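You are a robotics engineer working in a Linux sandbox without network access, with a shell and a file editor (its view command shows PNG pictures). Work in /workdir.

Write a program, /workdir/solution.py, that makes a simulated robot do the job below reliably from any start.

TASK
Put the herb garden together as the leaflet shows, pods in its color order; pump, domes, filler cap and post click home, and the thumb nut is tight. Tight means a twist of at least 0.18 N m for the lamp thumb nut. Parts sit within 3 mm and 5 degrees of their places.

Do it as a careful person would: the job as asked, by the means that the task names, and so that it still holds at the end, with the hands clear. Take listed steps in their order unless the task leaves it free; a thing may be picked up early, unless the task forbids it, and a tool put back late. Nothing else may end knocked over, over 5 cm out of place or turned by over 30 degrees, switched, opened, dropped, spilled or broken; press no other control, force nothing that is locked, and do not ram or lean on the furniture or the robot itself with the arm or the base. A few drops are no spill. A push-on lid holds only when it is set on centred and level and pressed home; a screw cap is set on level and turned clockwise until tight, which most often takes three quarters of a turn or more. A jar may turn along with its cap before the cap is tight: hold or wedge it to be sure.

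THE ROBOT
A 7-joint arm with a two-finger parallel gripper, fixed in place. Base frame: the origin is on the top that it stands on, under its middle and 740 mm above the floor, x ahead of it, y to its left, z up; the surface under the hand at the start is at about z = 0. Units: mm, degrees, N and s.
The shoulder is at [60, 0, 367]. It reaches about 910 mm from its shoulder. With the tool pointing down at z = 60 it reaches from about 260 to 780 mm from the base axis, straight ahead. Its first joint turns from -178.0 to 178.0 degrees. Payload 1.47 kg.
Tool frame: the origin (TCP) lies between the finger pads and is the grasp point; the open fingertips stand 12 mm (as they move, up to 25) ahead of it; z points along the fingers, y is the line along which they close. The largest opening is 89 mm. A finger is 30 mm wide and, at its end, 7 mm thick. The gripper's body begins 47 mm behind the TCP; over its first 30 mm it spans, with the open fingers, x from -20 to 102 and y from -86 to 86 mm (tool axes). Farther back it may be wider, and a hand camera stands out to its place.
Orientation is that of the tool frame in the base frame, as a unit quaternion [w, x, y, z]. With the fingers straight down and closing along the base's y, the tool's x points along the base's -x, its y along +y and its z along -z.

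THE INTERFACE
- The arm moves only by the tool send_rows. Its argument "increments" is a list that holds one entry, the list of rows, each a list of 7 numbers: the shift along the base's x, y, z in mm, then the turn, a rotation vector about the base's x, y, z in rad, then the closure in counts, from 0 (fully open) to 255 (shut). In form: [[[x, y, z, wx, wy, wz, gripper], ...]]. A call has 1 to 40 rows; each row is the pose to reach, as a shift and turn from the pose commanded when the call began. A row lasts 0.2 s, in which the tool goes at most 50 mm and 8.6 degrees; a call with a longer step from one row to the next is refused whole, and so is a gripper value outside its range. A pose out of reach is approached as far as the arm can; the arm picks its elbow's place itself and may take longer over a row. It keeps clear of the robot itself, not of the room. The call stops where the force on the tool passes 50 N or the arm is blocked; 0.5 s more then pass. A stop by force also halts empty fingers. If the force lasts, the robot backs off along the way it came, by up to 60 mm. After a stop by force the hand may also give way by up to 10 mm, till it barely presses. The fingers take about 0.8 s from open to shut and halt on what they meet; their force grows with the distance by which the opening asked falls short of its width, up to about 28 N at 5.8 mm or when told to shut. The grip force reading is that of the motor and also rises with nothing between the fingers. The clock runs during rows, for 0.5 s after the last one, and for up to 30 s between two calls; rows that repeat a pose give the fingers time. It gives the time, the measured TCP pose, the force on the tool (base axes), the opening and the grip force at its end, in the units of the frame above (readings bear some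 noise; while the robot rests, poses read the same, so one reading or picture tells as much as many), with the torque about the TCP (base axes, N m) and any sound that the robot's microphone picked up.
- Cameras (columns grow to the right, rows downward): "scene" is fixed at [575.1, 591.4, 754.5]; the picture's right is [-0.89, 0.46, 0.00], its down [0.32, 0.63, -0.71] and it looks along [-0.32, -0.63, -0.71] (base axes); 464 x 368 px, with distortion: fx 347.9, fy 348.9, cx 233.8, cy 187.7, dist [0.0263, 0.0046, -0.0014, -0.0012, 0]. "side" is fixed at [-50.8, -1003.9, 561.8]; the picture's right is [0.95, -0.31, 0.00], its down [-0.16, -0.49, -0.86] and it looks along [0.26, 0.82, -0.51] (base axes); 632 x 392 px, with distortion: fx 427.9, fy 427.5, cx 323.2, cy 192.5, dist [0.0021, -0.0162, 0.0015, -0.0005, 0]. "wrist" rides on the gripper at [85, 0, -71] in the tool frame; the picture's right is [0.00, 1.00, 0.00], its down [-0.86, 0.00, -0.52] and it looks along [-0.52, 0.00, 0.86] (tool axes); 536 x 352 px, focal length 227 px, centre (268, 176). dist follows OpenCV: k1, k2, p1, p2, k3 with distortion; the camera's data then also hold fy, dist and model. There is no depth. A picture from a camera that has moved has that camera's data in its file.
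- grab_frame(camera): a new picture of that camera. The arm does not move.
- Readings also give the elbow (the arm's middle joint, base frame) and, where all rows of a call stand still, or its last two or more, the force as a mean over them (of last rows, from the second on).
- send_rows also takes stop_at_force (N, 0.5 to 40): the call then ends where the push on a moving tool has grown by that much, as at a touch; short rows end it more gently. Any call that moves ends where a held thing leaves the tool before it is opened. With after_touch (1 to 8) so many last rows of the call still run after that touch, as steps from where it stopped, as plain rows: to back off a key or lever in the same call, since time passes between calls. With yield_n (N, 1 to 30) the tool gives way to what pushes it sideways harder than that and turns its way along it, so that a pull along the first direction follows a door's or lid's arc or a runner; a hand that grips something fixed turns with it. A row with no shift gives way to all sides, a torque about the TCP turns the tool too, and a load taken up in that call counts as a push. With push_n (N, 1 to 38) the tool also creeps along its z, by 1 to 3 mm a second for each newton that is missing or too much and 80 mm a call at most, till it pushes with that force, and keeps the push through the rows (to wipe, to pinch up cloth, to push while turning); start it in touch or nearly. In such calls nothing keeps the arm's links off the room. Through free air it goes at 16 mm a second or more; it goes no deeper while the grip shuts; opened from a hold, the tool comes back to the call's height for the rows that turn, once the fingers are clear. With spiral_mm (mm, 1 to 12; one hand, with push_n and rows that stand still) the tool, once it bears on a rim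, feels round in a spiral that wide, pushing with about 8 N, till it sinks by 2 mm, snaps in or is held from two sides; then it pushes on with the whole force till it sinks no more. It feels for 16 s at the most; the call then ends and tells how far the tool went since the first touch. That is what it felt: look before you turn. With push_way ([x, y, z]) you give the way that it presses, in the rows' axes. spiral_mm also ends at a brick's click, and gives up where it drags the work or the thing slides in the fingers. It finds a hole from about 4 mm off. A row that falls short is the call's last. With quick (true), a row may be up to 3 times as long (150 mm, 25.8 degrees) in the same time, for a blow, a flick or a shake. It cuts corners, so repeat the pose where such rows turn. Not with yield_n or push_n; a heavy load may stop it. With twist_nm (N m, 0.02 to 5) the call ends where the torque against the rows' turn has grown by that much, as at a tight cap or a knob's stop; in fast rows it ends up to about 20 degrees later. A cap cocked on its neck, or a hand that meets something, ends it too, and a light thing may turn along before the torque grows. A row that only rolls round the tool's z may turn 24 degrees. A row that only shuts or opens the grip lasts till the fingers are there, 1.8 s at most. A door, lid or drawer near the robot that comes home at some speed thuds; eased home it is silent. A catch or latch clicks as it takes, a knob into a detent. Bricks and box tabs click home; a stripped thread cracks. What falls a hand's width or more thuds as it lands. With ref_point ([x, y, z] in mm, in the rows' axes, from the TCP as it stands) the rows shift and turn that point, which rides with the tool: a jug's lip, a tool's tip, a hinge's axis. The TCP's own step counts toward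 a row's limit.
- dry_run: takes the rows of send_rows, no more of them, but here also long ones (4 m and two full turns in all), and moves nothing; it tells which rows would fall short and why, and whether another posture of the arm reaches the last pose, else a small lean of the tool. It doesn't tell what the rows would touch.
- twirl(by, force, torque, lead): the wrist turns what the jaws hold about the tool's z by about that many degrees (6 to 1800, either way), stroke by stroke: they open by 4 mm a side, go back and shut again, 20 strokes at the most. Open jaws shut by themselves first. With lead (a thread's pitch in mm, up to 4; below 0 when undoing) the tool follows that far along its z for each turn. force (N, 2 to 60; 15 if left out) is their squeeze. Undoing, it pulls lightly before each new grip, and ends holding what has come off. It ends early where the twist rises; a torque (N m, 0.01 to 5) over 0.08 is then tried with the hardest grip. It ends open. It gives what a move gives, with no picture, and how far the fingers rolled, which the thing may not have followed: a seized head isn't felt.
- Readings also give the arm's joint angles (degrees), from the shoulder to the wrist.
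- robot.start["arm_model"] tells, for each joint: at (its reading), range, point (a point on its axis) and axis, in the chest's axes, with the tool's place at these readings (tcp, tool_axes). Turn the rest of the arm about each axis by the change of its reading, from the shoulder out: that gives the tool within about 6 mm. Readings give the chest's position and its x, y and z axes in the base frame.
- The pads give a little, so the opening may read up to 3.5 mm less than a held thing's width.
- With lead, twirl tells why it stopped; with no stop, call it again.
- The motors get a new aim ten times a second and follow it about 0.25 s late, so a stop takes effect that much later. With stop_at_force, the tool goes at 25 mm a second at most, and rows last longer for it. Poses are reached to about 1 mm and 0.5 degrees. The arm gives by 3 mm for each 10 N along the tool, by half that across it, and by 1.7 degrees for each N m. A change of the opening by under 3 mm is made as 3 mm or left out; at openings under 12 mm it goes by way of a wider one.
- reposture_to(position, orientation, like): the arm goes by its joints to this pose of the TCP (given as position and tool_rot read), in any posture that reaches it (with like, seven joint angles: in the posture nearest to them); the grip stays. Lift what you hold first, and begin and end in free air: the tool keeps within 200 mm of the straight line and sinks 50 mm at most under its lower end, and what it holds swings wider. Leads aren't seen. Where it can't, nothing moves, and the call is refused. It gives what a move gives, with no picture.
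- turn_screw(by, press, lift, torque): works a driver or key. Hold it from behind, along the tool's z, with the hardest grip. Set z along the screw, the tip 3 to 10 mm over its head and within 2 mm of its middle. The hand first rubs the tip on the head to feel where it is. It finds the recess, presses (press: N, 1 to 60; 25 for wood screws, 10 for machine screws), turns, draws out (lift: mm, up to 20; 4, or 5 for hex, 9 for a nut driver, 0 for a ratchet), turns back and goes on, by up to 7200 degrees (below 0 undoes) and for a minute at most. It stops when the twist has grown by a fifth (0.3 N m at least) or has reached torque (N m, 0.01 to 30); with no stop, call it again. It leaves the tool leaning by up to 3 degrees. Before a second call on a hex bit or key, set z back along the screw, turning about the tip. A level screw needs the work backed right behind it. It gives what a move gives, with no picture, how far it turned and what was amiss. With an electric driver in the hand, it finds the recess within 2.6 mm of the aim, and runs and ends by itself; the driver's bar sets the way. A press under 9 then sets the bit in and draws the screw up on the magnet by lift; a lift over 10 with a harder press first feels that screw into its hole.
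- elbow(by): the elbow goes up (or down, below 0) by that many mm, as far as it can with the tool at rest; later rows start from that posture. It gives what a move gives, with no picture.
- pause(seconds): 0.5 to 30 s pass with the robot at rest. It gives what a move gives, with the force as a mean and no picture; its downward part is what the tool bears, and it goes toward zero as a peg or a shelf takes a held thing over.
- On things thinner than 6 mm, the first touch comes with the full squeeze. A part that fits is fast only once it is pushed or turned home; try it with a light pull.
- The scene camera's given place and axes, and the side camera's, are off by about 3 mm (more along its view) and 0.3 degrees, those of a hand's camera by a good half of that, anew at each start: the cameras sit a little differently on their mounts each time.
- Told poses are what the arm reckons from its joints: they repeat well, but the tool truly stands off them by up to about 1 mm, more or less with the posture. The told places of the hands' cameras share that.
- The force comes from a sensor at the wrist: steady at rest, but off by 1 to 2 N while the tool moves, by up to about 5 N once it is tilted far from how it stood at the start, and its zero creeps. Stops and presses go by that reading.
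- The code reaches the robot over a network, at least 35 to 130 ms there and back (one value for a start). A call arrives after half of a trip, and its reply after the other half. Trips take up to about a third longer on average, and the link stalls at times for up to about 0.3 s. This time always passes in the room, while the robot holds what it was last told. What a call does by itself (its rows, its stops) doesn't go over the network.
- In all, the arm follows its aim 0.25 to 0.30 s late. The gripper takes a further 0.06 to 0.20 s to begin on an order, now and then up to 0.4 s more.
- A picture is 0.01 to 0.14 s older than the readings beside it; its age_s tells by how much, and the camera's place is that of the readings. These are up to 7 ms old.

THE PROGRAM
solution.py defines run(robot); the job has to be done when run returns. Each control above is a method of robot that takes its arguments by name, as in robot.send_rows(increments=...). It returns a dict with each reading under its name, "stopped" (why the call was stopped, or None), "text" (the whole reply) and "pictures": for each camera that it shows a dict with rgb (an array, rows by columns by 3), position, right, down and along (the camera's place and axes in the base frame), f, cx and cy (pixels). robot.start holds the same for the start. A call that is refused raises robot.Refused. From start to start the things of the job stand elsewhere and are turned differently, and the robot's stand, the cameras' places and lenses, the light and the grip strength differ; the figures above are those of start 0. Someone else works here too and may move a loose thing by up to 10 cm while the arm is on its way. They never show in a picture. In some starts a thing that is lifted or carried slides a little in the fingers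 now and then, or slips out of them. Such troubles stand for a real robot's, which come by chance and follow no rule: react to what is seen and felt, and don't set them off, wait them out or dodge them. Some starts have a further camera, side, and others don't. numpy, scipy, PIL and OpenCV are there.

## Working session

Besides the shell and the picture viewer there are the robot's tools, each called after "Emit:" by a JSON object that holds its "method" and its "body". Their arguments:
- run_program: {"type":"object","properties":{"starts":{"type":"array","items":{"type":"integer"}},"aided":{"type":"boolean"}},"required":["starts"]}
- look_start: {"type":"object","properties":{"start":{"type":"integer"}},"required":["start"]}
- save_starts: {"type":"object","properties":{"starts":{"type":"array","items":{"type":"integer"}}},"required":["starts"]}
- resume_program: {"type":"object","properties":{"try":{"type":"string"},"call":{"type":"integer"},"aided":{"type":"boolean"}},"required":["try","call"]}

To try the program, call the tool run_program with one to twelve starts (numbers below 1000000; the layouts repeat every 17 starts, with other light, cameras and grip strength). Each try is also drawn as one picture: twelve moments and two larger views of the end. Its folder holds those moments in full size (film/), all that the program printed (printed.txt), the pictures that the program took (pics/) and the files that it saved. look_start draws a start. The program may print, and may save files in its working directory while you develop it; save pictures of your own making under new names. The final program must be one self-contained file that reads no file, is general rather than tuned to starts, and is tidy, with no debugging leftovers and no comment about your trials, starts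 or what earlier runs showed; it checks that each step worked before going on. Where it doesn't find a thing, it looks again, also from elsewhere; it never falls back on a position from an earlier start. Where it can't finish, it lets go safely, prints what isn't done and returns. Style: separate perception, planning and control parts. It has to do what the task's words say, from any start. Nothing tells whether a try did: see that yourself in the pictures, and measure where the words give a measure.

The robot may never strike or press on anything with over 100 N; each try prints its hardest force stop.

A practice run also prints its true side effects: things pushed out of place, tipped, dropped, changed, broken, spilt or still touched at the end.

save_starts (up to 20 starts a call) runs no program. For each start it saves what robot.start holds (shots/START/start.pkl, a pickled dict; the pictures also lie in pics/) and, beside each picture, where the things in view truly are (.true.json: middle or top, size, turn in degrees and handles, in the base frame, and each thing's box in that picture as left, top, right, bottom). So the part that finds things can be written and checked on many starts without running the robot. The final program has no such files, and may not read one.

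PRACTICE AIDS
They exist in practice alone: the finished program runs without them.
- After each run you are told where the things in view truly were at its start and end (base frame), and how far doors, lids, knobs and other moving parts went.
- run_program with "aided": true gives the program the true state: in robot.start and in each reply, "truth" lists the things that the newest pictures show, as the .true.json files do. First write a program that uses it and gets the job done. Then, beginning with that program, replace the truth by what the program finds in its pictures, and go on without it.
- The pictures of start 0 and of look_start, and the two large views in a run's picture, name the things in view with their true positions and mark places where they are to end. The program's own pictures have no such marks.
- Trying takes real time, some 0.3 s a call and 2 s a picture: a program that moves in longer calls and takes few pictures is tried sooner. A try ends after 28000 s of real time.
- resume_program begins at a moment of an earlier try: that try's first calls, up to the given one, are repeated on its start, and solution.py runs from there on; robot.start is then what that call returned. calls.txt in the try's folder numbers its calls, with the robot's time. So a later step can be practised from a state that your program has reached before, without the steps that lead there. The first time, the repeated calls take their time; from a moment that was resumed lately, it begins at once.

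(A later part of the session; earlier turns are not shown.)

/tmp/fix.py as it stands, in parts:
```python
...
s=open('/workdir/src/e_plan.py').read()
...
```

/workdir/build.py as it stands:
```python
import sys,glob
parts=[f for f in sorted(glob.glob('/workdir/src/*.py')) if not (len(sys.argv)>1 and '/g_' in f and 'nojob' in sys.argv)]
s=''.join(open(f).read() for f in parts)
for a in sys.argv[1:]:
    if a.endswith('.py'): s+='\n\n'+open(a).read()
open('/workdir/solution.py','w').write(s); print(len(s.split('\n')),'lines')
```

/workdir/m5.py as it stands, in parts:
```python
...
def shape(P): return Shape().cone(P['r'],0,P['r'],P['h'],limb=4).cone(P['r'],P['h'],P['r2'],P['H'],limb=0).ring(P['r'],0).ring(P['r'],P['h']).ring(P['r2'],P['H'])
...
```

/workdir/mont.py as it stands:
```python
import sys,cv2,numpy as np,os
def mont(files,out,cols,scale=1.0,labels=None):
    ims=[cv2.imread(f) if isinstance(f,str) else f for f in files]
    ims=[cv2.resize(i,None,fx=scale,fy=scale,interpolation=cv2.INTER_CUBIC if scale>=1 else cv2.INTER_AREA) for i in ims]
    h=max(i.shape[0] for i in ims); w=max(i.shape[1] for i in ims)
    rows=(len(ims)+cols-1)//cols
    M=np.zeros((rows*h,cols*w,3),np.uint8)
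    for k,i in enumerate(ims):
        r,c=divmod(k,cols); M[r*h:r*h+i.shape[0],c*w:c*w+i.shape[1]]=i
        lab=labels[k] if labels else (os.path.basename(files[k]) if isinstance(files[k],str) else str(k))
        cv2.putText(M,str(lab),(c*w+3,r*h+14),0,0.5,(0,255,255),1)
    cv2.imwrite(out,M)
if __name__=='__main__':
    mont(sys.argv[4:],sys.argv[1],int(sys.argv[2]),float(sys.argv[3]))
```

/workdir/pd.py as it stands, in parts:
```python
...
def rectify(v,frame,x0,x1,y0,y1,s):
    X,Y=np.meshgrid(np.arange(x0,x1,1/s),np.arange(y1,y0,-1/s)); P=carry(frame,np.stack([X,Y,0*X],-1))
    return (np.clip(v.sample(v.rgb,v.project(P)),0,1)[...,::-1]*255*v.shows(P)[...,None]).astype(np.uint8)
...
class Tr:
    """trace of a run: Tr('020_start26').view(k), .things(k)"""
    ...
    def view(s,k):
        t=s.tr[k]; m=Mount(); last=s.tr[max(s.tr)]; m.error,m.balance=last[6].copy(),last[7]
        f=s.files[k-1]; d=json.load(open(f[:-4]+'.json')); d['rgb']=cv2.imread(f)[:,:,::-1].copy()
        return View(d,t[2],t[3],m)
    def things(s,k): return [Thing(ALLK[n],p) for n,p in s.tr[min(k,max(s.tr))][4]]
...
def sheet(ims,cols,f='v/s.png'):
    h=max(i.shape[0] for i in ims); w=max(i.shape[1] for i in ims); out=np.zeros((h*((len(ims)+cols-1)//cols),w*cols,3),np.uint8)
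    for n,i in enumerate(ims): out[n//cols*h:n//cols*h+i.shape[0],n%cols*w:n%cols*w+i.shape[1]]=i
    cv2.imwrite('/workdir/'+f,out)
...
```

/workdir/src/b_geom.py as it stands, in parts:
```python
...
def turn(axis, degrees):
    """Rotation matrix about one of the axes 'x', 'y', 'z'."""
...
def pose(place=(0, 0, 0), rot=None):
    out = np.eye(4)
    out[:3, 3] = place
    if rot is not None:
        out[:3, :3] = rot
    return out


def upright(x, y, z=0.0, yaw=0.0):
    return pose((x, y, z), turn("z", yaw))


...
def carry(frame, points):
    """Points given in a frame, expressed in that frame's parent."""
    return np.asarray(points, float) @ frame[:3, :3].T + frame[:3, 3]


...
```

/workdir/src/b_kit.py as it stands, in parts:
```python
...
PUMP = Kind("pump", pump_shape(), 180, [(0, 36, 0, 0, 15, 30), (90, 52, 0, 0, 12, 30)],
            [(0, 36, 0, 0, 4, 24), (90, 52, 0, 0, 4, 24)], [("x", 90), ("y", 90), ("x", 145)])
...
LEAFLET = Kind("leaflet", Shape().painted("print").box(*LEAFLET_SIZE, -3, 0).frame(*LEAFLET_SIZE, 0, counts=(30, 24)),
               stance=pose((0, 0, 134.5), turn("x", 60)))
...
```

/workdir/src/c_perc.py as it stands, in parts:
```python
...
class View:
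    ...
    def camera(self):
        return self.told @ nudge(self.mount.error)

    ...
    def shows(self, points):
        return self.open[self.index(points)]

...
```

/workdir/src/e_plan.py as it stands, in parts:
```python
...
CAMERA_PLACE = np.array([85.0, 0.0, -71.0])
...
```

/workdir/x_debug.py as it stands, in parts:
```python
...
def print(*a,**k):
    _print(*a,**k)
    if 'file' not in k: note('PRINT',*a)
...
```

Emit:
{"method": "run_program", "body": {"starts": [96,80], "aided": true}}

```text
start 96: the program ran to its end; ended at 167 s after 98 calls; force stops 0; side effects: none; picture: runs/043_start96/film.png
truly, at the start (base frame, mm): herb garden tank middle [327.0, 64.0, 44.0], turned -46.0 degrees; planting deck middle [176.0, 256.0, 18.0], turned 46.0 degrees; grow basket middle [406.0, -166.0, 29.0], turned 99.0 degrees; basil seed pod middle [558.0, -258.0, 32.0], turned -74.0 degrees; grow basket middle [750.0, -330.0, 29.0], turned -139.0 degrees; chive seed pod middle [619.0, -357.0, 32.0], turned 105.0 degrees; grow basket middle [748.0, 53.0, 29.0], turned 110.0 degrees; dill seed pod middle [452.0, -233.0, 32.0], turned 65.0 degrees; grow basket middle [695.0, -265.0, 29.0], turned -72.0 degrees; thyme seed pod middle [592.0, 52.0, 32.0], turned -41.0 degrees; water gauge middle [670.0, -65.0, 57.0], turned -43.0 degrees; grow lamp middle [463.0, 159.0, 12.0], turned -43.0 degrees; water pump middle [512.0, -209.0, 20.0], turned -40.0 degrees; grow dome middle [144.0, 380.0, 19.0], turned -47.0 degrees; grow dome middle [-66.0, 249.0, 19.0], turned -158.0 degrees; grow dome middle [303.0, 454.0, 19.0], turned 139.0 degrees
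truly, at the end (base frame, mm): herb garden tank middle [327.0, 64.0, 44.0], turned -46.0 degrees; planting deck middle [176.0, 256.0, 18.0], turned 46.0 degrees; grow basket middle [406.0, -166.0, 29.0], turned 99.0 degrees; basil seed pod middle [558.0, -258.0, 32.0], turned -74.0 degrees; grow basket middle [750.0, -330.0, 29.0], turned -139.0 degrees; chive seed pod middle [619.0, -357.0, 32.0], turned 105.0 degrees; grow basket middle [748.0, 53.0, 29.0], turned 110.0 degrees; dill seed pod middle [452.0, -233.0, 32.0], turned 65.0 degrees; grow basket middle [695.0, -265.0, 29.0], turned -72.0 degrees; thyme seed pod middle [592.0, 52.0, 32.0], turned -41.0 degrees; water gauge middle [670.0, -65.0, 57.0], turned -43.0 degrees; grow lamp middle [463.0, 159.0, 12.0], turned -43.0 degrees; water pump middle [512.0, -209.0, 20.0], turned -40.0 degrees; grow dome middle [144.0, 380.0, 19.0], turned -47.0 degrees; grow dome middle [-66.0, 249.0, 19.0], turned -158.0 degrees; grow dome middle [303.0, 454.0, 19.0], turned 139.0 degrees
post True True [371.1 109.8 373.2]

start 80: the program ran to its end; ended at 163 s after 98 calls; force stops 0; side effects: none; picture: runs/043_start80/film.png
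truly, at the start (base frame, mm): herb garden tank middle [264.0, -197.0, 44.0], turned -81.0 degrees; planting deck middle [315.0, 65.0, 18.0], turned 0.0 degrees; grow basket middle [172.0, -507.0, 29.0], turned 177.0 degrees; basil seed pod middle [121.0, -253.0, 32.0], turned 21.0 degrees; grow basket middle [541.0, -539.0, 29.0], turned -27.0 degrees; chive seed pod middle [316.0, -690.0, 32.0], turned 52.0 degrees; grow basket middle [87.0, -502.0, 29.0], turned 60.0 degrees; dill seed pod middle [201.0, -602.0, 32.0], turned -1.0 degrees; grow basket middle [469.0, -627.0, 29.0], turned 95.0 degrees; thyme seed pod middle [231.0, -530.0, 32.0], turned 179.0 degrees; water gauge middle [398.0, -533.0, 57.0], turned -90.0 degrees; grow lamp middle [440.0, -182.0, 12.0], turned -87.0 degrees; water pump middle [208.0, -424.0, 20.0], turned 125.0 degrees; grow dome middle [470.0, 218.0, 19.0], turned 78.0 degrees; grow dome middle [234.0, 275.0, 19.0], turned -144.0 degrees; grow dome middle [396.0, 182.0, 19.0], turned -76.0 degrees
truly, at the end (base frame, mm): herb garden tank middle [264.0, -196.0, 44.0], turned -81.0 degrees; planting deck middle [315.0, 65.0, 18.0], turned 0.0 degrees; grow basket middle [172.0, -507.0, 29.0], turned 177.0 degrees; basil seed pod middle [121.0, -253.0, 32.0], turned 21.0 degrees; grow basket middle [541.0, -539.0, 29.0], turned -27.0 degrees; chive seed pod middle [316.0, -690.0, 32.0], turned 52.0 degrees; grow basket middle [87.0, -502.0, 29.0], turned 60.0 degrees; dill seed pod middle [201.0, -602.0, 32.0], turned -1.0 degrees; grow basket middle [469.0, -627.0, 29.0], turned 95.0 degrees; thyme seed pod middle [231.0, -530.0, 32.0], turned 179.0 degrees; water gauge middle [398.0, -533.0, 57.0], turned -89.0 degrees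; grow lamp middle [440.0, -182.0, 12.0], turned -87.0 degrees; water pump middle [208.0, -424.0, 20.0], turned 125.0 degrees; grow dome middle [470.0, 218.0, 19.0], turned 78.0 degrees; grow dome middle [234.0, 275.0, 19.0], turned -144.0 degrees; grow dome middle [396.0, 182.0, 19.0], turned -76.0 degrees
post True True [ 329.3 -185.9  376.5]
```

```bash
cd /workdir && python3 build.py && cat > t100.py <<'E'
exec(open('/workdir/pd.py').read())
best=[]
for r in ('042_start200','042_start203','042_start205','042_start207','042_start204'):
    T=Tr(r); lf=[t for t in T.things(30) if t.kind is LEAFLET][0]
    P=carry(lf.pose,np.stack(np.meshgrid(np.linspace(-200,200,9),np.linspace(-140,140,7),[0]),-1).reshape(-1,3))
    for k in T.tr:
        t=T.tr[k]; eye=carry(t[2],CAMERA_PLACE); d=np.linalg.norm(eye-lf.middle)
        if d<480: best.append((r,k,lf))
X,Y=np.meshgrid(np.arange(-211,211,1/3.2),np.arange(151,-151,-1/3.2)); out=np.zeros(X.shape+(3,),np.uint8); q=np.zeros(X.shape)
Ts={}
for r,k,lf in best:
    T=Ts.setdefault(r,Tr(r)); v=T.view(k); P=carry(lf.pose,np.stack([X,Y,0*X],-1)[::8,::8]); ray=v.eye-P; dist=np.linalg.norm(ray,axis=-1)
    depth=(P-v.eye)@v.camera[:3,2]; res=(ray@lf.pose[:3,2])/dist*dist/np.maximum(depth,50)**3*v.shows(P)*(depth>50)
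    if T.tr[k][5]: continue
    res=cv2.resize(res,X.shape[::-1],interpolation=0); m=res>q*1.1
    if m.sum()>3000:
        im=rectify(v,lf.pose,-211,211,-151,151,3.2)[:X.shape[0],:X.shape[1]]; out[m]=im[m]; q=np.where(m,res,q)
cv2.imwrite('v/leaf.png',out); print(out.shape,len(best))
E
OMP_NUM_THREADS=1 timeout 500 python3 t100.py
```

```text
2916 lines
(967, 1351, 3) 365
```

View /workdir/v/leaf.png

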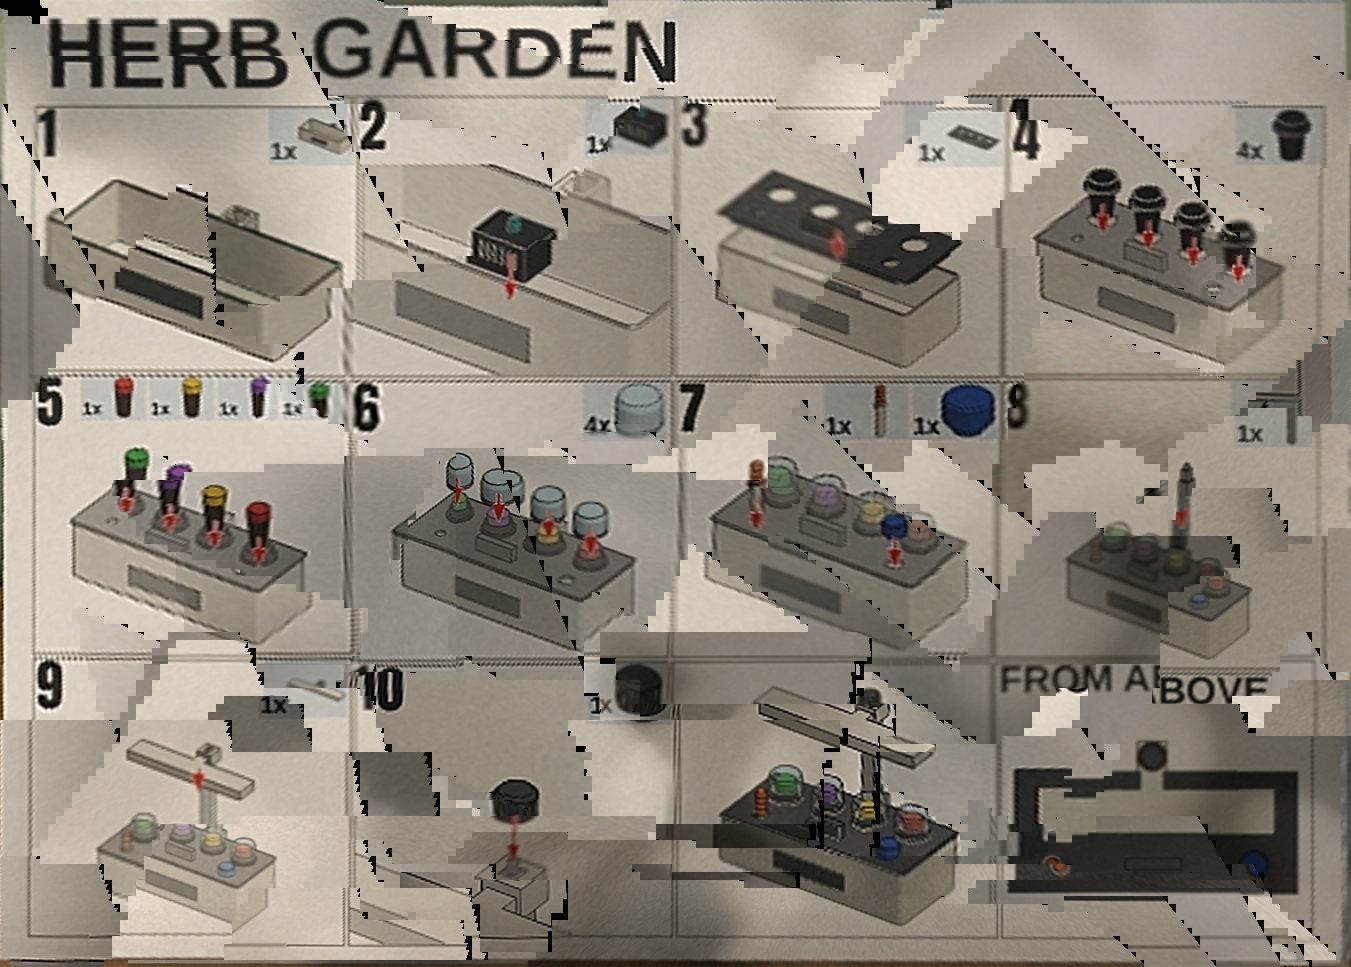

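```bash
cd /workdir && cat > t101.py <<'E'
exec(open('/workdir/pd.py').read())
yaws={200:65,201:-108,202:82,203:-143,204:-152,205:134,206:100,207:-135}
rows=[]
for n,yaw in yaws.items():
    T=Tr(f'042_start{n}'); row=[]
    ks=[k for k in T.tr if k<32 and not T.tr[k][5]]
    k0=[k for k in T.tr if T.tr[k][5]][0]-2
    p=[t for t in T.things(k0) if t.kind is PUMP][0]; P=upright(*p.pose[:2,3],0,yaw)
    for side in (0,180):
        F=P@upright(0,0,0,side)@pose((0,-18,15),turn('x',90)); best=None
        for k in ks:
            if k>k0+1: continue
            v=T.view(k); ray=v.eye-F[:3,3]; d=np.linalg.norm(ray); q=ray@F[:3,2]/d**2
            if v.shows(F[None,:3,3])[0] and (best is None or q>best[0]): best=(q,v)
        im=rectify(best[1],F,-32,32,-22,22,2.4).astype(float); im=np.clip(255*(im/255)**0.6,0,255).astype(np.uint8); cv2.putText(im,'%d %s %.0f'%(n,'-y' if side==0 else '+y',best[0]*1e4),(2,12),0,0.4,(0,255,255)); row.append(im)
    rows.append(row)
sheet([r[0] for r in rows]+[r[1] for r in rows],8)
E
OMP_NUM_THREADS=1 timeout 500 python3 t101.py
```

```text
(no output)
```

View /workdir/v/s.png

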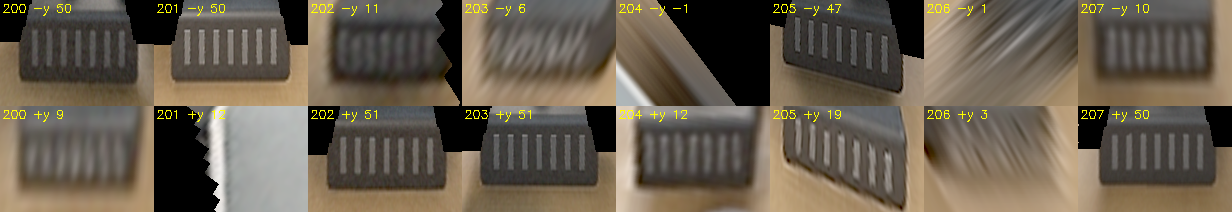

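```bash
cd /workdir && python3 build.py && cp -r src backup/src_044 && cp solution.py backup/solution_044.py && md5sum solution.py && OMP_NUM_THREADS=1 timeout 400 python3 lint.py && head -5 runs/042_start205/calls.txt | cut -c1-220; grep -c snap runs/042_start205/calls.txt; grep -i twirl runs/042_start205/calls.txt | cut -c1-260; tail -c 600 solution.py
```

```text
2916 lines
762f8bb9b5616ec5631bb18747fa50cf  solution.py
unused run 2902
unused local to_open {'step'}
attrs never read set()
long []
no doc ['__init__', '__init__', '__init__', '__init__', '__init__', '__init__', '_read']
['def to_open(scene, part, step, bound):']
1 0.8 s send_rows
2 2.7 s reposture_to
3 3.9 s reposture_to
4 4.0 s grab_frame
5 5.4 s reposture_to
0
693 1098.7 s twirl
694 1149.2 s twirl
695 1208.9 s twirl

    job = Job(robot)
    if not job.attempt("survey", job.survey, 3):
        print("Not done: nothing is put together.")
        return
    for step in job.steps:
        if not job.attempt(step.name, functools.partial(job.advance, step), 12):
            if not job.attempt("standing down", job.stand_down, 3):
                job.attempt("letting go", job.give_up_load, 2)
            break
    job.attempt("withdrawing", job.withdraw, 1)
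    undone = ", ".join(step.name for step in job.steps if not step.done)
    print(f"Not done: {undone}." if undone else "The herb garden is put together.")
```

Emit:
{"method": "run_program", "body": {"starts": [208,209,210,211,212,213,214,215], "aided": false}}

```text
start 208: the program ran to its end; ended at 1328 s after 746 calls; force stops 0; side effects: none; picture: runs/044_start208/film.png
truly, at the start (base frame, mm): herb garden tank middle [281.0, -114.0, 44.0], turned -88.0 degrees; planting deck middle [294.0, 159.0, 18.0], turned 3.0 degrees; grow basket middle [214.0, -333.0, 29.0], turned 58.0 degrees; basil seed pod middle [449.0, -270.0, 32.0], turned 34.0 degrees; grow basket middle [28.0, -324.0, 29.0], turned 169.0 degrees; chive seed pod middle [177.0, -511.0, 32.0], turned 105.0 degrees; grow basket middle [224.0, -437.0, 29.0], turned -83.0 degrees; dill seed pod middle [98.0, -556.0, 32.0], turned -90.0 degrees; grow basket middle [352.0, -660.0, 29.0], turned 106.0 degrees; thyme seed pod middle [90.0, -168.0, 32.0], turned 133.0 degrees; water gauge middle [407.0, -418.0, 57.0], turned -94.0 degrees; grow lamp middle [443.0, -98.0, 12.0], turned -90.0 degrees; water pump middle [495.0, -582.0, 20.0], turned 138.0 degrees; grow dome middle [67.0, 291.0, 19.0], turned -62.0 degrees; grow dome middle [167.0, 319.0, 19.0], turned 7.0 degrees; grow dome middle [559.0, 229.0, 19.0], turned -129.0 degrees
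truly, at the end (base frame, mm): herb garden tank middle [280.0, -113.0, 44.0], turned -88.0 degrees; planting deck middle [265.0, -113.0, 97.0], turned -88.0 degrees; grow basket middle [286.0, -75.0, 79.0], turned 104.0 degrees; basil seed pod middle [285.0, -4.0, 86.0], turned 12.0 degrees; grow basket middle [288.0, -149.0, 79.0], turned -115.0 degrees; chive seed pod middle [286.0, -76.0, 86.0], turned -178.0 degrees; grow basket middle [285.0, -3.0, 79.0], turned -13.0 degrees; dill seed pod middle [287.0, -150.0, 86.0], turned 139.0 degrees; grow basket middle [291.0, -220.0, 79.0], turned -12.0 degrees; thyme seed pod middle [292.0, -220.0, 86.0], turned -178.0 degrees; water gauge middle [227.0, -7.0, 81.0], turned -33.0 degrees; grow lamp middle [312.0, -112.0, 232.0], turned -89.0 degrees; water pump middle [259.0, -114.0, 31.0], turned 92.0 degrees; grow dome middle [288.0, -149.0, 114.0], turned 165.0 degrees; grow dome middle [286.0, -75.0, 114.0], turned -116.0 degrees; grow dome middle [291.0, -220.0, 114.0], turned 172.0 degrees
pump: the part is not where it was
The herb garden is put together.

start 209: the program ran to its end; ended at 1140 s after 653 calls; force stops 0; side effects: none; picture: runs/044_start209/film.png
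truly, at the start (base frame, mm): herb garden tank middle [390.0, -10.0, 44.0], turned -53.0 degrees; planting deck middle [247.0, 198.0, 18.0], turned 45.0 degrees; grow basket middle [577.0, -480.0, 29.0], turned -89.0 degrees; basil seed pod middle [688.0, -387.0, 32.0], turned -153.0 degrees; grow basket middle [544.0, -322.0, 29.0], turned 144.0 degrees; chive seed pod middle [848.0, -75.0, 32.0], turned 7.0 degrees; grow basket middle [481.0, -377.0, 29.0], turned 79.0 degrees; dill seed pod middle [579.0, -238.0, 32.0], turned 128.0 degrees; grow basket middle [825.0, -186.0, 29.0], turned 96.0 degrees; thyme seed pod middle [387.0, -247.0, 32.0], turned 11.0 degrees; water gauge middle [727.0, -146.0, 57.0], turned -59.0 degrees; grow lamp middle [536.0, 89.0, 12.0], turned -45.0 degrees; water pump middle [284.0, -172.0, 20.0], turned 100.0 degrees; grow dome middle [80.0, 248.0, 19.0], turned -67.0 degrees; grow dome middle [86.0, 367.0, 19.0], turned 81.0 degrees; grow dome middle [169.0, 306.0, 19.0], turned -56.0 degrees
truly, at the end (base frame, mm): herb garden tank middle [390.0, -10.0, 44.0], turned -53.0 degrees; planting deck middle [377.0, -19.0, 97.0], turned -53.0 degrees; grow basket middle [416.0, -34.0, 79.0], turned -40.0 degrees; basil seed pod middle [327.0, 81.0, 86.0], turned 11.0 degrees; grow basket middle [372.0, 23.0, 79.0], turned 139.0 degrees; chive seed pod middle [373.0, 24.0, 86.0], turned 139.0 degrees; grow basket middle [328.0, 81.0, 79.0], turned -168.0 degrees; dill seed pod middle [417.0, -33.0, 86.0], turned 111.0 degrees; grow basket middle [458.0, -91.0, 79.0], turned 171.0 degrees; thyme seed pod middle [459.0, -90.0, 86.0], turned -69.0 degrees; water gauge middle [285.0, 46.0, 81.0], turned 67.0 degrees; grow lamp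 middle [415.0, 9.0, 232.0], turned -53.0 degrees; water pump middle [373.0, -22.0, 31.0], turned -53.0 degrees; grow dome middle [458.0, -91.0, 114.0], turned 172.0 degrees; grow dome middle [372.0, 23.0, 114.0], turned -44.0 degrees; grow dome middle [416.0, -34.0, 114.0], turned -169.0 degrees
The herb garden is put together.

start 210: the program ran to its end; ended at 1260 s after 715 calls; force stops 0; side effects: none; picture: runs/044_start210/film.png
truly, at the start (base frame, mm): herb garden tank middle [263.0, -174.0, 44.0], turned -92.0 degrees; planting deck middle [316.0, 77.0, 18.0], turned 2.0 degrees; grow basket middle [99.0, -266.0, 29.0], turned -121.0 degrees; basil seed pod middle [238.0, -588.0, 32.0], turned -40.0 degrees; grow basket middle [176.0, -498.0, 29.0], turned -116.0 degrees; chive seed pod middle [87.0, -353.0, 32.0], turned 95.0 degrees; grow basket middle [5.0, -627.0, 29.0], turned -113.0 degrees; dill seed pod middle [121.0, -585.0, 32.0], turned -60.0 degrees; grow basket middle [425.0, -586.0, 29.0], turned 104.0 degrees; thyme seed pod middle [237.0, -688.0, 32.0], turned 86.0 degrees; water gauge middle [410.0, -476.0, 57.0], turned -99.0 degrees; grow lamp middle [433.0, -182.0, 12.0], turned -88.0 degrees; water pump middle [174.0, -407.0, 20.0], turned 171.0 degrees; grow dome middle [174.0, 204.0, 19.0], turned -78.0 degrees; grow dome middle [349.0, 248.0, 19.0], turned 77.0 degrees; grow dome middle [527.0, 105.0, 19.0], turned 46.0 degrees
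truly, at the end (base frame, mm): herb garden tank middle [262.0, -173.0, 44.0], turned -92.0 degrees; planting deck middle [247.0, -172.0, 97.0], turned -92.0 degrees; grow basket middle [270.0, -138.0, 79.0], turned -64.0 degrees; basil seed pod middle [274.0, -65.0, 86.0], turned -6.0 degrees; grow basket middle [273.0, -65.0, 79.0], turned -43.0 degrees; chive seed pod middle [270.0, -138.0, 86.0], turned 152.0 degrees; grow basket middle [268.0, -210.0, 79.0], turned -100.0 degrees; dill seed pod middle [268.0, -210.0, 86.0], turned -92.0 degrees; grow basket middle [267.0, -282.0, 79.0], turned 162.0 degrees; thyme seed pod middle [266.0, -283.0, 86.0], turned -36.0 degrees; water gauge middle [216.0, -64.0, 81.0], turned -28.0 degrees; grow lamp middle [294.0, -174.0, 232.0], turned -92.0 degrees; water pump middle [241.0, -173.0, 31.0], turned -92.0 degrees; grow dome middle [267.0, -282.0, 114.0], turned -155.0 degrees; grow dome middle [273.0, -65.0, 114.0], turned 16.0 degrees; grow dome middle [270.0, -138.0, 114.0], turned -120.0 degrees
The herb garden is put together.

start 211: the program ran to its end; ended at 1484 s after 778 calls; force stops 0; side effects: none; picture: runs/044_start211/film.png
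truly, at the start (base frame, mm): herb garden tank middle [287.0, -93.0, 44.0], turned -88.0 degrees; planting deck middle [240.0, 169.0, 18.0], turned -3.0 degrees; grow basket middle [247.0, -313.0, 29.0], turned -91.0 degrees; basil seed pod middle [144.0, -401.0, 32.0], turned 59.0 degrees; grow basket middle [208.0, -634.0, 29.0], turned 100.0 degrees; chive seed pod middle [481.0, -461.0, 32.0], turned -76.0 degrees; grow basket middle [117.0, -187.0, 29.0], turned -46.0 degrees; dill seed pod middle [381.0, -624.0, 32.0], turned 76.0 degrees; grow basket middle [412.0, -517.0, 29.0], turned -113.0 degrees; thyme seed pod middle [127.0, -282.0, 32.0], turned -117.0 degrees; water gauge middle [423.0, -380.0, 57.0], turned -79.0 degrees; grow lamp middle [446.0, -121.0, 12.0], turned -92.0 degrees; water pump middle [50.0, -409.0, 20.0], turned -119.0 degrees; grow dome middle [158.0, 322.0, 19.0], turned 104.0 degrees; grow dome middle [237.0, 354.0, 19.0], turned 74.0 degrees; grow dome middle [513.0, 243.0, 19.0], turned -127.0 degrees
truly, at the end (base frame, mm): herb garden tank middle [286.0, -93.0, 44.0], turned -88.0 degrees; planting deck middle [270.0, -94.0, 97.0], turned -88.0 degrees; grow basket middle [287.0, 16.0, 79.0], turned -26.0 degrees; basil seed pod middle [286.0, 16.0, 86.0], turned 141.0 degrees; grow basket middle [293.0, -128.0, 79.0], turned 134.0 degrees; chive seed pod middle [292.0, -56.0, 86.0], turned -74.0 degrees; grow basket middle [297.0, -201.0, 79.0], turned 20.0 degrees; dill seed pod middle [294.0, -128.0, 86.0], turned -11.0 degrees; grow basket middle [291.0, -57.0, 79.0], turned -96.0 degrees; thyme seed pod middle [298.0, -202.0, 86.0], turned -173.0 degrees; water gauge middle [231.0, 12.0, 81.0], turned -18.0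 degrees; grow lamp middle [318.0, -91.0, 232.0], turned -88.0 degrees; water pump middle [265.0, -94.0, 31.0], turned 92.0 degrees; grow dome middle [297.0, -201.0, 114.0], turned -13.0 degrees; grow dome middle [287.0, 16.0, 114.0], turned 19.0 degrees; grow dome middle [293.0, -128.0, 114.0], turned -7.0 degrees
dome 1: the part does not click and stands 5.9 mm above its seat
The herb garden is put together.

start 212: the program ran to its end; ended at 1374 s after 816 calls; force stops 0; side effects: none; picture: runs/044_start212/film.png
truly, at the start (base frame, mm): herb garden tank middle [265.0, -230.0, 44.0], turned -96.0 degrees; planting deck middle [280.0, 41.0, 18.0], turned 0.0 degrees; grow basket middle [39.0, -564.0, 29.0], turned -96.0 degrees; basil seed pod middle [305.0, -720.0, 32.0], turned -167.0 degrees; grow basket middle [214.0, -597.0, 29.0], turned 121.0 degrees; chive seed pod middle [325.0, -470.0, 37.0], turned -90.0 degrees; grow basket middle [202.0, -481.0, 29.0], turned 11.0 degrees; dill seed pod middle [207.0, -784.0, 32.0], turned -170.0 degrees; grow basket middle [420.0, -722.0, 29.0], turned -141.0 degrees; thyme seed pod middle [430.0, -632.0, 32.0], turned -16.0 degrees; water gauge middle [406.0, -560.0, 57.0], turned -99.0 degrees; grow lamp middle [446.0, -260.0, 12.0], turned -90.0 degrees; water pump middle [121.0, -464.0, 20.0], turned -175.0 degrees; grow dome middle [431.0, 253.0, 19.0], turned -91.0 degrees; grow dome middle [500.0, 88.0, 19.0], turned 84.0 degrees; grow dome middle [494.0, 178.0, 19.0], turned 115.0 degrees
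truly, at the end (base frame, mm): herb garden tank middle [265.0, -230.0, 44.0], turned -96.0 degrees; planting deck middle [249.0, -229.0, 97.0], turned -96.0 degrees; grow basket middle [274.0, -196.0, 79.0], turned 64.0 degrees; basil seed pod middle [284.0, -124.0, 86.0], turned -20.0 degrees; grow basket middle [267.0, -267.0, 79.0], turned 83.0 degrees; chive seed pod middle [275.0, -197.0, 86.0], turned 129.0 degrees; grow basket middle [283.0, -123.0, 79.0], turned -67.0 degrees; dill seed pod middle [268.0, -267.0, 86.0], turned 122.0 degrees; grow basket middle [258.0, -339.0, 79.0], turned 124.0 degrees; thyme seed pod middle [259.0, -340.0, 86.0], turned 85.0 degrees; water gauge middle [225.0, -118.0, 81.0], turned 46.0 degrees; grow lamp middle [297.0, -233.0, 232.0], turned -97.0 degrees; water pump middle [244.0, -228.0, 31.0], turned -96.0 degrees; grow dome middle [283.0, -123.0, 114.0], turned -127.0 degrees; grow dome middle [274.0, -196.0, 114.0], turned -81.0 degrees; grow dome middle [267.0, -267.0, 114.0], turned -108.0 degrees
pump: the jaws shut to 0 mm instead of 52 mm
deck: the deck does not go into the tank
deck: the deck does not go into the tank
The herb garden is put together.

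start 213: the program ran to its end; ended at 1366 s after 724 calls; force stops 0; side effects: none; picture: runs/044_start213/film.png
truly, at the start (base frame, mm): herb garden tank middle [48.0, -289.0, 44.0], turned 4.0 degrees; planting deck middle [302.0, -2.0, 18.0], turned -5.0 degrees; grow basket middle [5.0, -504.0, 29.0], turned -121.0 degrees; basil seed pod middle [170.0, -444.0, 32.0], turned -77.0 degrees; grow basket middle [126.0, -785.0, 29.0], turned 33.0 degrees; chive seed pod middle [396.0, -613.0, 32.0], turned 77.0 degrees; grow basket middle [318.0, -284.0, 29.0], turned -124.0 degrees; dill seed pod middle [276.0, -379.0, 32.0], turned 143.0 degrees; grow basket middle [148.0, -510.0, 29.0], turned -84.0 degrees; thyme seed pod middle [459.0, -621.0, 32.0], turned -5.0 degrees; water gauge middle [428.0, -517.0, 57.0], turned -96.0 degrees; grow lamp middle [442.0, -269.0, 12.0], turned -92.0 degrees; water pump middle [18.0, -620.0, 20.0], turned -67.0 degrees; grow dome middle [471.0, 167.0, 19.0], turned 56.0 degrees; grow dome middle [311.0, -179.0, 19.0], turned -29.0 degrees; grow dome middle [385.0, 121.0, 19.0], turned 93.0 degrees
truly, at the end (base frame, mm): herb garden tank middle [48.0, -289.0, 44.0], turned 5.0 degrees; planting deck middle [49.0, -305.0, 97.0], turned 5.0 degrees; grow basket middle [12.0, -285.0, 79.0], turned 118.0 degrees; basil seed pod middle [-58.0, -292.0, 86.0], turned 176.0 degrees; grow basket middle [154.0, -275.0, 79.0], turned 144.0 degrees; chive seed pod middle [12.0, -286.0, 86.0], turned 154.0 degrees; grow basket middle [-60.0, -292.0, 79.0], turned 178.0 degrees; dill seed pod middle [83.0, -280.0, 86.0], turned -78.0 degrees; grow basket middle [82.0, -280.0, 79.0], turned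 168.0 degrees; thyme seed pod middle [154.0, -276.0, 86.0], turned 84.0 degrees; water gauge middle [-55.0, -349.0, 81.0], turned -75.0 degrees; grow lamp middle [45.0, -257.0, 232.0], turned 5.0 degrees; water pump middle [49.0, -310.0, 31.0], turned 5.0 degrees; grow dome middle [-60.0, -292.0, 114.0], turned -41.0 degrees; grow dome middle [154.0, -275.0, 114.0], turned 40.0 degrees; grow dome middle [82.0, -280.0, 114.0], turned -110.0 degrees
basket 3: the jaws shut to 0 mm instead of 40 mm
The herb garden is put together.

start 214: the program ran to its end; ended at 1429 s after 800 calls; force stops 0; side effects: none; picture: runs/044_start214/film.png
truly, at the start (base frame, mm): herb garden tank middle [182.0, -276.0, 44.0], turned 8.0 degrees; planting deck middle [302.0, 8.0, 18.0], turned 2.0 degrees; grow basket middle [191.0, -455.0, 29.0], turned 7.0 degrees; basil seed pod middle [251.0, -662.0, 32.0], turned 103.0 degrees; grow basket middle [544.0, -528.0, 29.0], turned 30.0 degrees; chive seed pod middle [192.0, -689.0, 32.0], turned 130.0 degrees; grow basket middle [186.0, -590.0, 29.0], turned 6.0 degrees; dill seed pod middle [381.0, -745.0, 32.0], turned -32.0 degrees; grow basket middle [-16.0, -572.0, 29.0], turned 151.0 degrees; thyme seed pod middle [255.0, -499.0, 32.0], turned 27.0 degrees; water gauge middle [412.0, -519.0, 57.0], turned -79.0 degrees; grow lamp middle [427.0, -259.0, 12.0], turned -94.0 degrees; water pump middle [101.0, -492.0, 20.0], turned 81.0 degrees; grow dome middle [232.0, 214.0, 19.0], turned -45.0 degrees; grow dome middle [195.0, -124.0, 19.0], turned 100.0 degrees; grow dome middle [322.0, 143.0, 19.0], turned 29.0 degrees
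truly, at the end (base frame, mm): herb garden tank middle [182.0, -276.0, 44.0], turned 8.0 degrees; planting deck middle [184.0, -292.0, 97.0], turned 8.0 degrees; grow basket middle [74.0, -287.0, 79.0], turned 16.0 degrees; basil seed pod middle [73.0, -288.0, 86.0], turned 112.0 degrees; grow basket middle [289.0, -256.0, 79.0], turned -37.0 degrees; chive seed pod middle [144.0, -277.0, 86.0], turned 98.0 degrees; grow basket middle [216.0, -266.0, 79.0], turned 44.0 degrees; dill seed pod middle [217.0, -266.0, 86.0], turned -136.0 degrees; grow basket middle [145.0, -276.0, 79.0], turned 43.0 degrees; thyme seed pod middle [288.0, -255.0, 86.0], turned -10.0 degrees; water gauge middle [82.0, -343.0, 81.0], turned -75.0 degrees; grow lamp middle [177.0, -245.0, 232.0], turned 8.0 degrees; water pump middle [185.0, -297.0, 31.0], turned -171.0 degrees; grow dome middle [216.0, -266.0, 114.0], turned -7.0 degrees; grow dome middle [289.0, -256.0, 114.0], turned 78.0 degrees; grow dome middle [145.0, -276.0, 114.0], turned 127.0 degrees
yellow pod: the part has left the fingers
thumb nut: the way out was blocked (stopped in row 1: the arm was blocked (arm near the robot's body); the commanded pose is now the measured one)
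The herb garden is put together.

start 215: the program ran to its end; ended at 1364 s after 764 calls; force stops 0; side effects: none; picture: runs/044_start215/film.png
truly, at the start (base frame, mm): herb garden tank middle [327.0, 64.0, 44.0], turned -46.0 degrees; planting deck middle [176.0, 256.0, 18.0], turned 46.0 degrees; grow basket middle [406.0, -166.0, 29.0], turned 99.0 degrees; basil seed pod middle [558.0, -258.0, 32.0], turned -74.0 degrees; grow basket middle [750.0, -330.0, 29.0], turned -139.0 degrees; chive seed pod middle [619.0, -357.0, 32.0], turned 105.0 degrees; grow basket middle [748.0, 53.0, 29.0], turned 110.0 degrees; dill seed pod middle [452.0, -233.0, 32.0], turned 65.0 degrees; grow basket middle [695.0, -265.0, 29.0], turned -72.0 degrees; thyme seed pod middle [592.0, 52.0, 32.0], turned -41.0 degrees; water gauge middle [670.0, -65.0, 57.0], turned -43.0 degrees; grow lamp middle [463.0, 159.0, 12.0], turned -43.0 degrees; water pump middle [512.0, -209.0, 20.0], turned -40.0 degrees; grow dome middle [144.0, 380.0, 19.0], turned -47.0 degrees; grow dome middle [-66.0, 249.0, 19.0], turned -158.0 degrees; grow dome middle [303.0, 454.0, 19.0], turned 139.0 degrees
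truly, at the end (base frame, mm): herb garden tank middle [327.0, 64.0, 44.0], turned -46.0 degrees; planting deck middle [315.0, 53.0, 97.0], turned -46.0 degrees; grow basket middle [255.0, 147.0, 79.0], turned 172.0 degrees; basil seed pod middle [256.0, 147.0, 86.0], turned 119.0 degrees; grow basket middle [406.0, -10.0, 79.0], turned 160.0 degrees; chive seed pod middle [306.0, 94.0, 86.0], turned -91.0 degrees; grow basket middle [357.0, 42.0, 79.0], turned 49.0 degrees; dill seed pod middle [357.0, 41.0, 86.0], turned 170.0 degrees; grow basket middle [306.0, 94.0, 79.0], turned -149.0 degrees; thyme seed pod middle [406.0, -10.0, 86.0], turned -58.0 degrees; water gauge middle [216.0, 107.0, 81.0], turned 71.0 degrees; grow lamp middle [349.0, 86.0, 232.0], turned -47.0 degrees; water pump middle [312.0, 50.0, 31.0], turned 134.0 degrees; grow dome middle [255.0, 147.0, 114.0], turned -81.0 degrees; grow dome middle [406.0, -10.0, 114.0], turned 112.0 degrees; grow dome middle [306.0, 94.0, 114.0], turned -12.0 degrees
thumb nut: the jaws shut to 0 mm instead of 30 mm
The herb garden is put together.
```

```bash
cd /workdir && cat > ver.py <<'E'
# each line: start | tank x y yaw | deck x y z yaw | baskets x y z *4 | pods x y z *4 (basil chive dill thyme) | gauge | lamp x y z yaw | pump x y z yaw | domes x y z *3
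import sys,numpy as np
for l in sys.stdin.read().strip().split('\n'):
    n,t,d,b,p,g,la,pu,do=[np.array(s.split(),float) for s in l.split('|')]
    a=np.radians(t[2]); R=np.array([[np.cos(a),-np.sin(a)],[np.sin(a),np.cos(a)]]); loc=lambda q:np.r_[(q[:2]-t[:2])@R+(0,16),q[2]]
    X=(-108,-36,36,108); e={}
    e['deck']=np.linalg.norm(loc(d)-(0,0,97)); e['gauge']=np.linalg.norm(loc(g)-(-108,-35,81)); e['lamp']=np.linalg.norm(loc(la)-(0,47.5,232)); e['pump']=np.linalg.norm(loc(pu)-(0,-5,31))
    e['basket']=max(min(np.linalg.norm(loc(q)-(x,22,79)) for q in b.reshape(-1,3)) for x in X)
    e['pod']=max(np.linalg.norm(loc(q)-(x,22,86)) for q,x in zip(p.reshape(-1,3),X))
    e['dome']=max(min(np.linalg.norm(loc(q)-(x,22,114)) for x in X) for q in do.reshape(-1,3))
    w=lambda v,p=360:abs((v+p/2)%p-p/2)
    print(int(n[0]),' '.join('%s %.1f'%kv for kv in e.items()),'deg',w(d[3]-t[2]),w(la[3]-t[2]),w(pu[3]-t[2],180))
E
python3 ver.py <<'E'
208|280 -113 -88|265 -113 97 -88|286 -75 79 288 -149 79 285 -3 79 291 -220 79|285 -4 86 286 -76 86 287 -150 86 292 -220 86|227 -7 81|312 -112 232 -89|259 -114 31 92|288 -149 114 286 -75 114 291 -220 114
209|390 -10 -53|377 -19 97 -53|416 -34 79 372 23 79 328 81 79 458 -91 79|327 81 86 373 24 86 417 -33 86 459 -90 86|285 46 81|415 9 232 -53|373 -22 31 -53|458 -91 114 372 23 114 416 -34 114
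210|262 -173 -92|247 -172 97 -92|270 -138 79 273 -65 79 268 -210 79 267 -282 79|274 -65 86 270 -138 86 268 -210 86 266 -283 86|216 -64 81|294 -174 232 -92|241 -173 31 -92|267 -282 114 273 -65 114 270 -138 114
211|286 -93 -88|270 -94 97 -88|287 16 79 293 -128 79 297 -201 79 291 -57 79|286 16 86 292 -56 86 294 -128 86 298 -202 86|231 12 81|318 -91 232 -88|265 -94 31 92|297 -201 114 287 16 114 293 -128 114
212|265 -230 -96|249 -229 97 -96|274 -196 79 267 -267 79 283 -123 79 258 -339 79|284 -124 86 275 -197 86 268 -267 86 259 -340 86|225 -118 81|297 -233 232 -97|244 -228 31 -96|283 -123 114 274 -196 114 267 -267 114
213|48 -289 5|49 -305 97 5|12 -285 79 154 -275 79 -60 -292 79 82 -280 79|-58 -292 86 12 -286 86 83 -280 86 154 -276 86|-55 -349 81|45 -257 232 5|49 -310 31 5|-60 -292 114 154 -275 114 82 -280 114
214|182 -276 8|184 -292 97 8|74 -287 79 289 -256 79 216 -266 79 145 -276 79|73 -288 86 144 -277 86 217 -266 86 288 -255 86|82 -343 81|177 -245 232 8|185 -297 31 -171|216 -266 114 289 -256 114 145 -276 114
215|327 64 -46|315 53 97 -46|255 147 79 406 -10 79 357 42 79 306 94 79|256 147 86 306 94 86 357 41 86 406 -10 86|216 107 81|349 86 232 -47|312 50 31 134|255 147 114 406 -10 114 306 94 114
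E
cat > ends.py <<'E'
import sys,glob,cv2,numpy as np
ims=[]
for d in sorted(glob.glob(f'/workdir/runs/{sys.argv[1]}_start*')):
    im=cv2.imread(sorted(glob.glob(d+'/film/*.png'))[-1]); h,w=im.shape[:2]
    im=cv2.resize(im,(400,int(400*h/w)),interpolation=cv2.INTER_AREA); im=np.pad(im,((0,max(0,330-im.shape[0])),(0,0),(0,0)))[:330]
    cv2.putText(im,d[-3:],(4,18),0,0.6,(0,255,255)); ims.append(im)
while len(ims)%4: ims.append(0*ims[0])
cv2.imwrite('/workdir/v/s.png',np.vstack([np.hstack(ims[i:i+4]) for i in range(0,len(ims),4)]))
E
python3 ends.py 044
```

```text
208 deck 1.1 gauge 1.7 lamp 0.5 pump 0.3 basket 3.3 pod 2.9 dome 2.2 deg 0.0 1.0 0.0
209 deck 0.7 gauge 0.8 lamp 0.2 pump 0.7 basket 2.4 pod 3.0 dome 2.4 deg 0.0 0.0 0.0
210 deck 1.1 gauge 1.4 lamp 0.5 pump 0.7 basket 2.9 pod 2.6 dome 2.9 deg 0.0 0.0 0.0
211 deck 0.4 gauge 1.2 lamp 1.0 pump 0.3 basket 1.5 pod 2.6 dome 1.5 deg 0.0 0.0 0.0
212 deck 0.7 gauge 0.9 lamp 0.7 pump 0.2 basket 1.9 pod 2.2 dome 1.4 deg 0.0 1.0 0.0
213 deck 0.4 gauge 0.3 lamp 0.7 pump 0.8 basket 1.8 pod 2.6 dome 1.8 deg 0.0 0.0 0.0
214 deck 0.3 gauge 1.5 lamp 0.6 pump 0.2 basket 1.9 pod 3.2 dome 1.3 deg 0.0 0.0 1.0
215 deck 0.5 gauge 1.0 lamp 0.7 pump 0.6 basket 1.7 pod 1.4 dome 1.7 deg 0.0 1.0 0.0
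```

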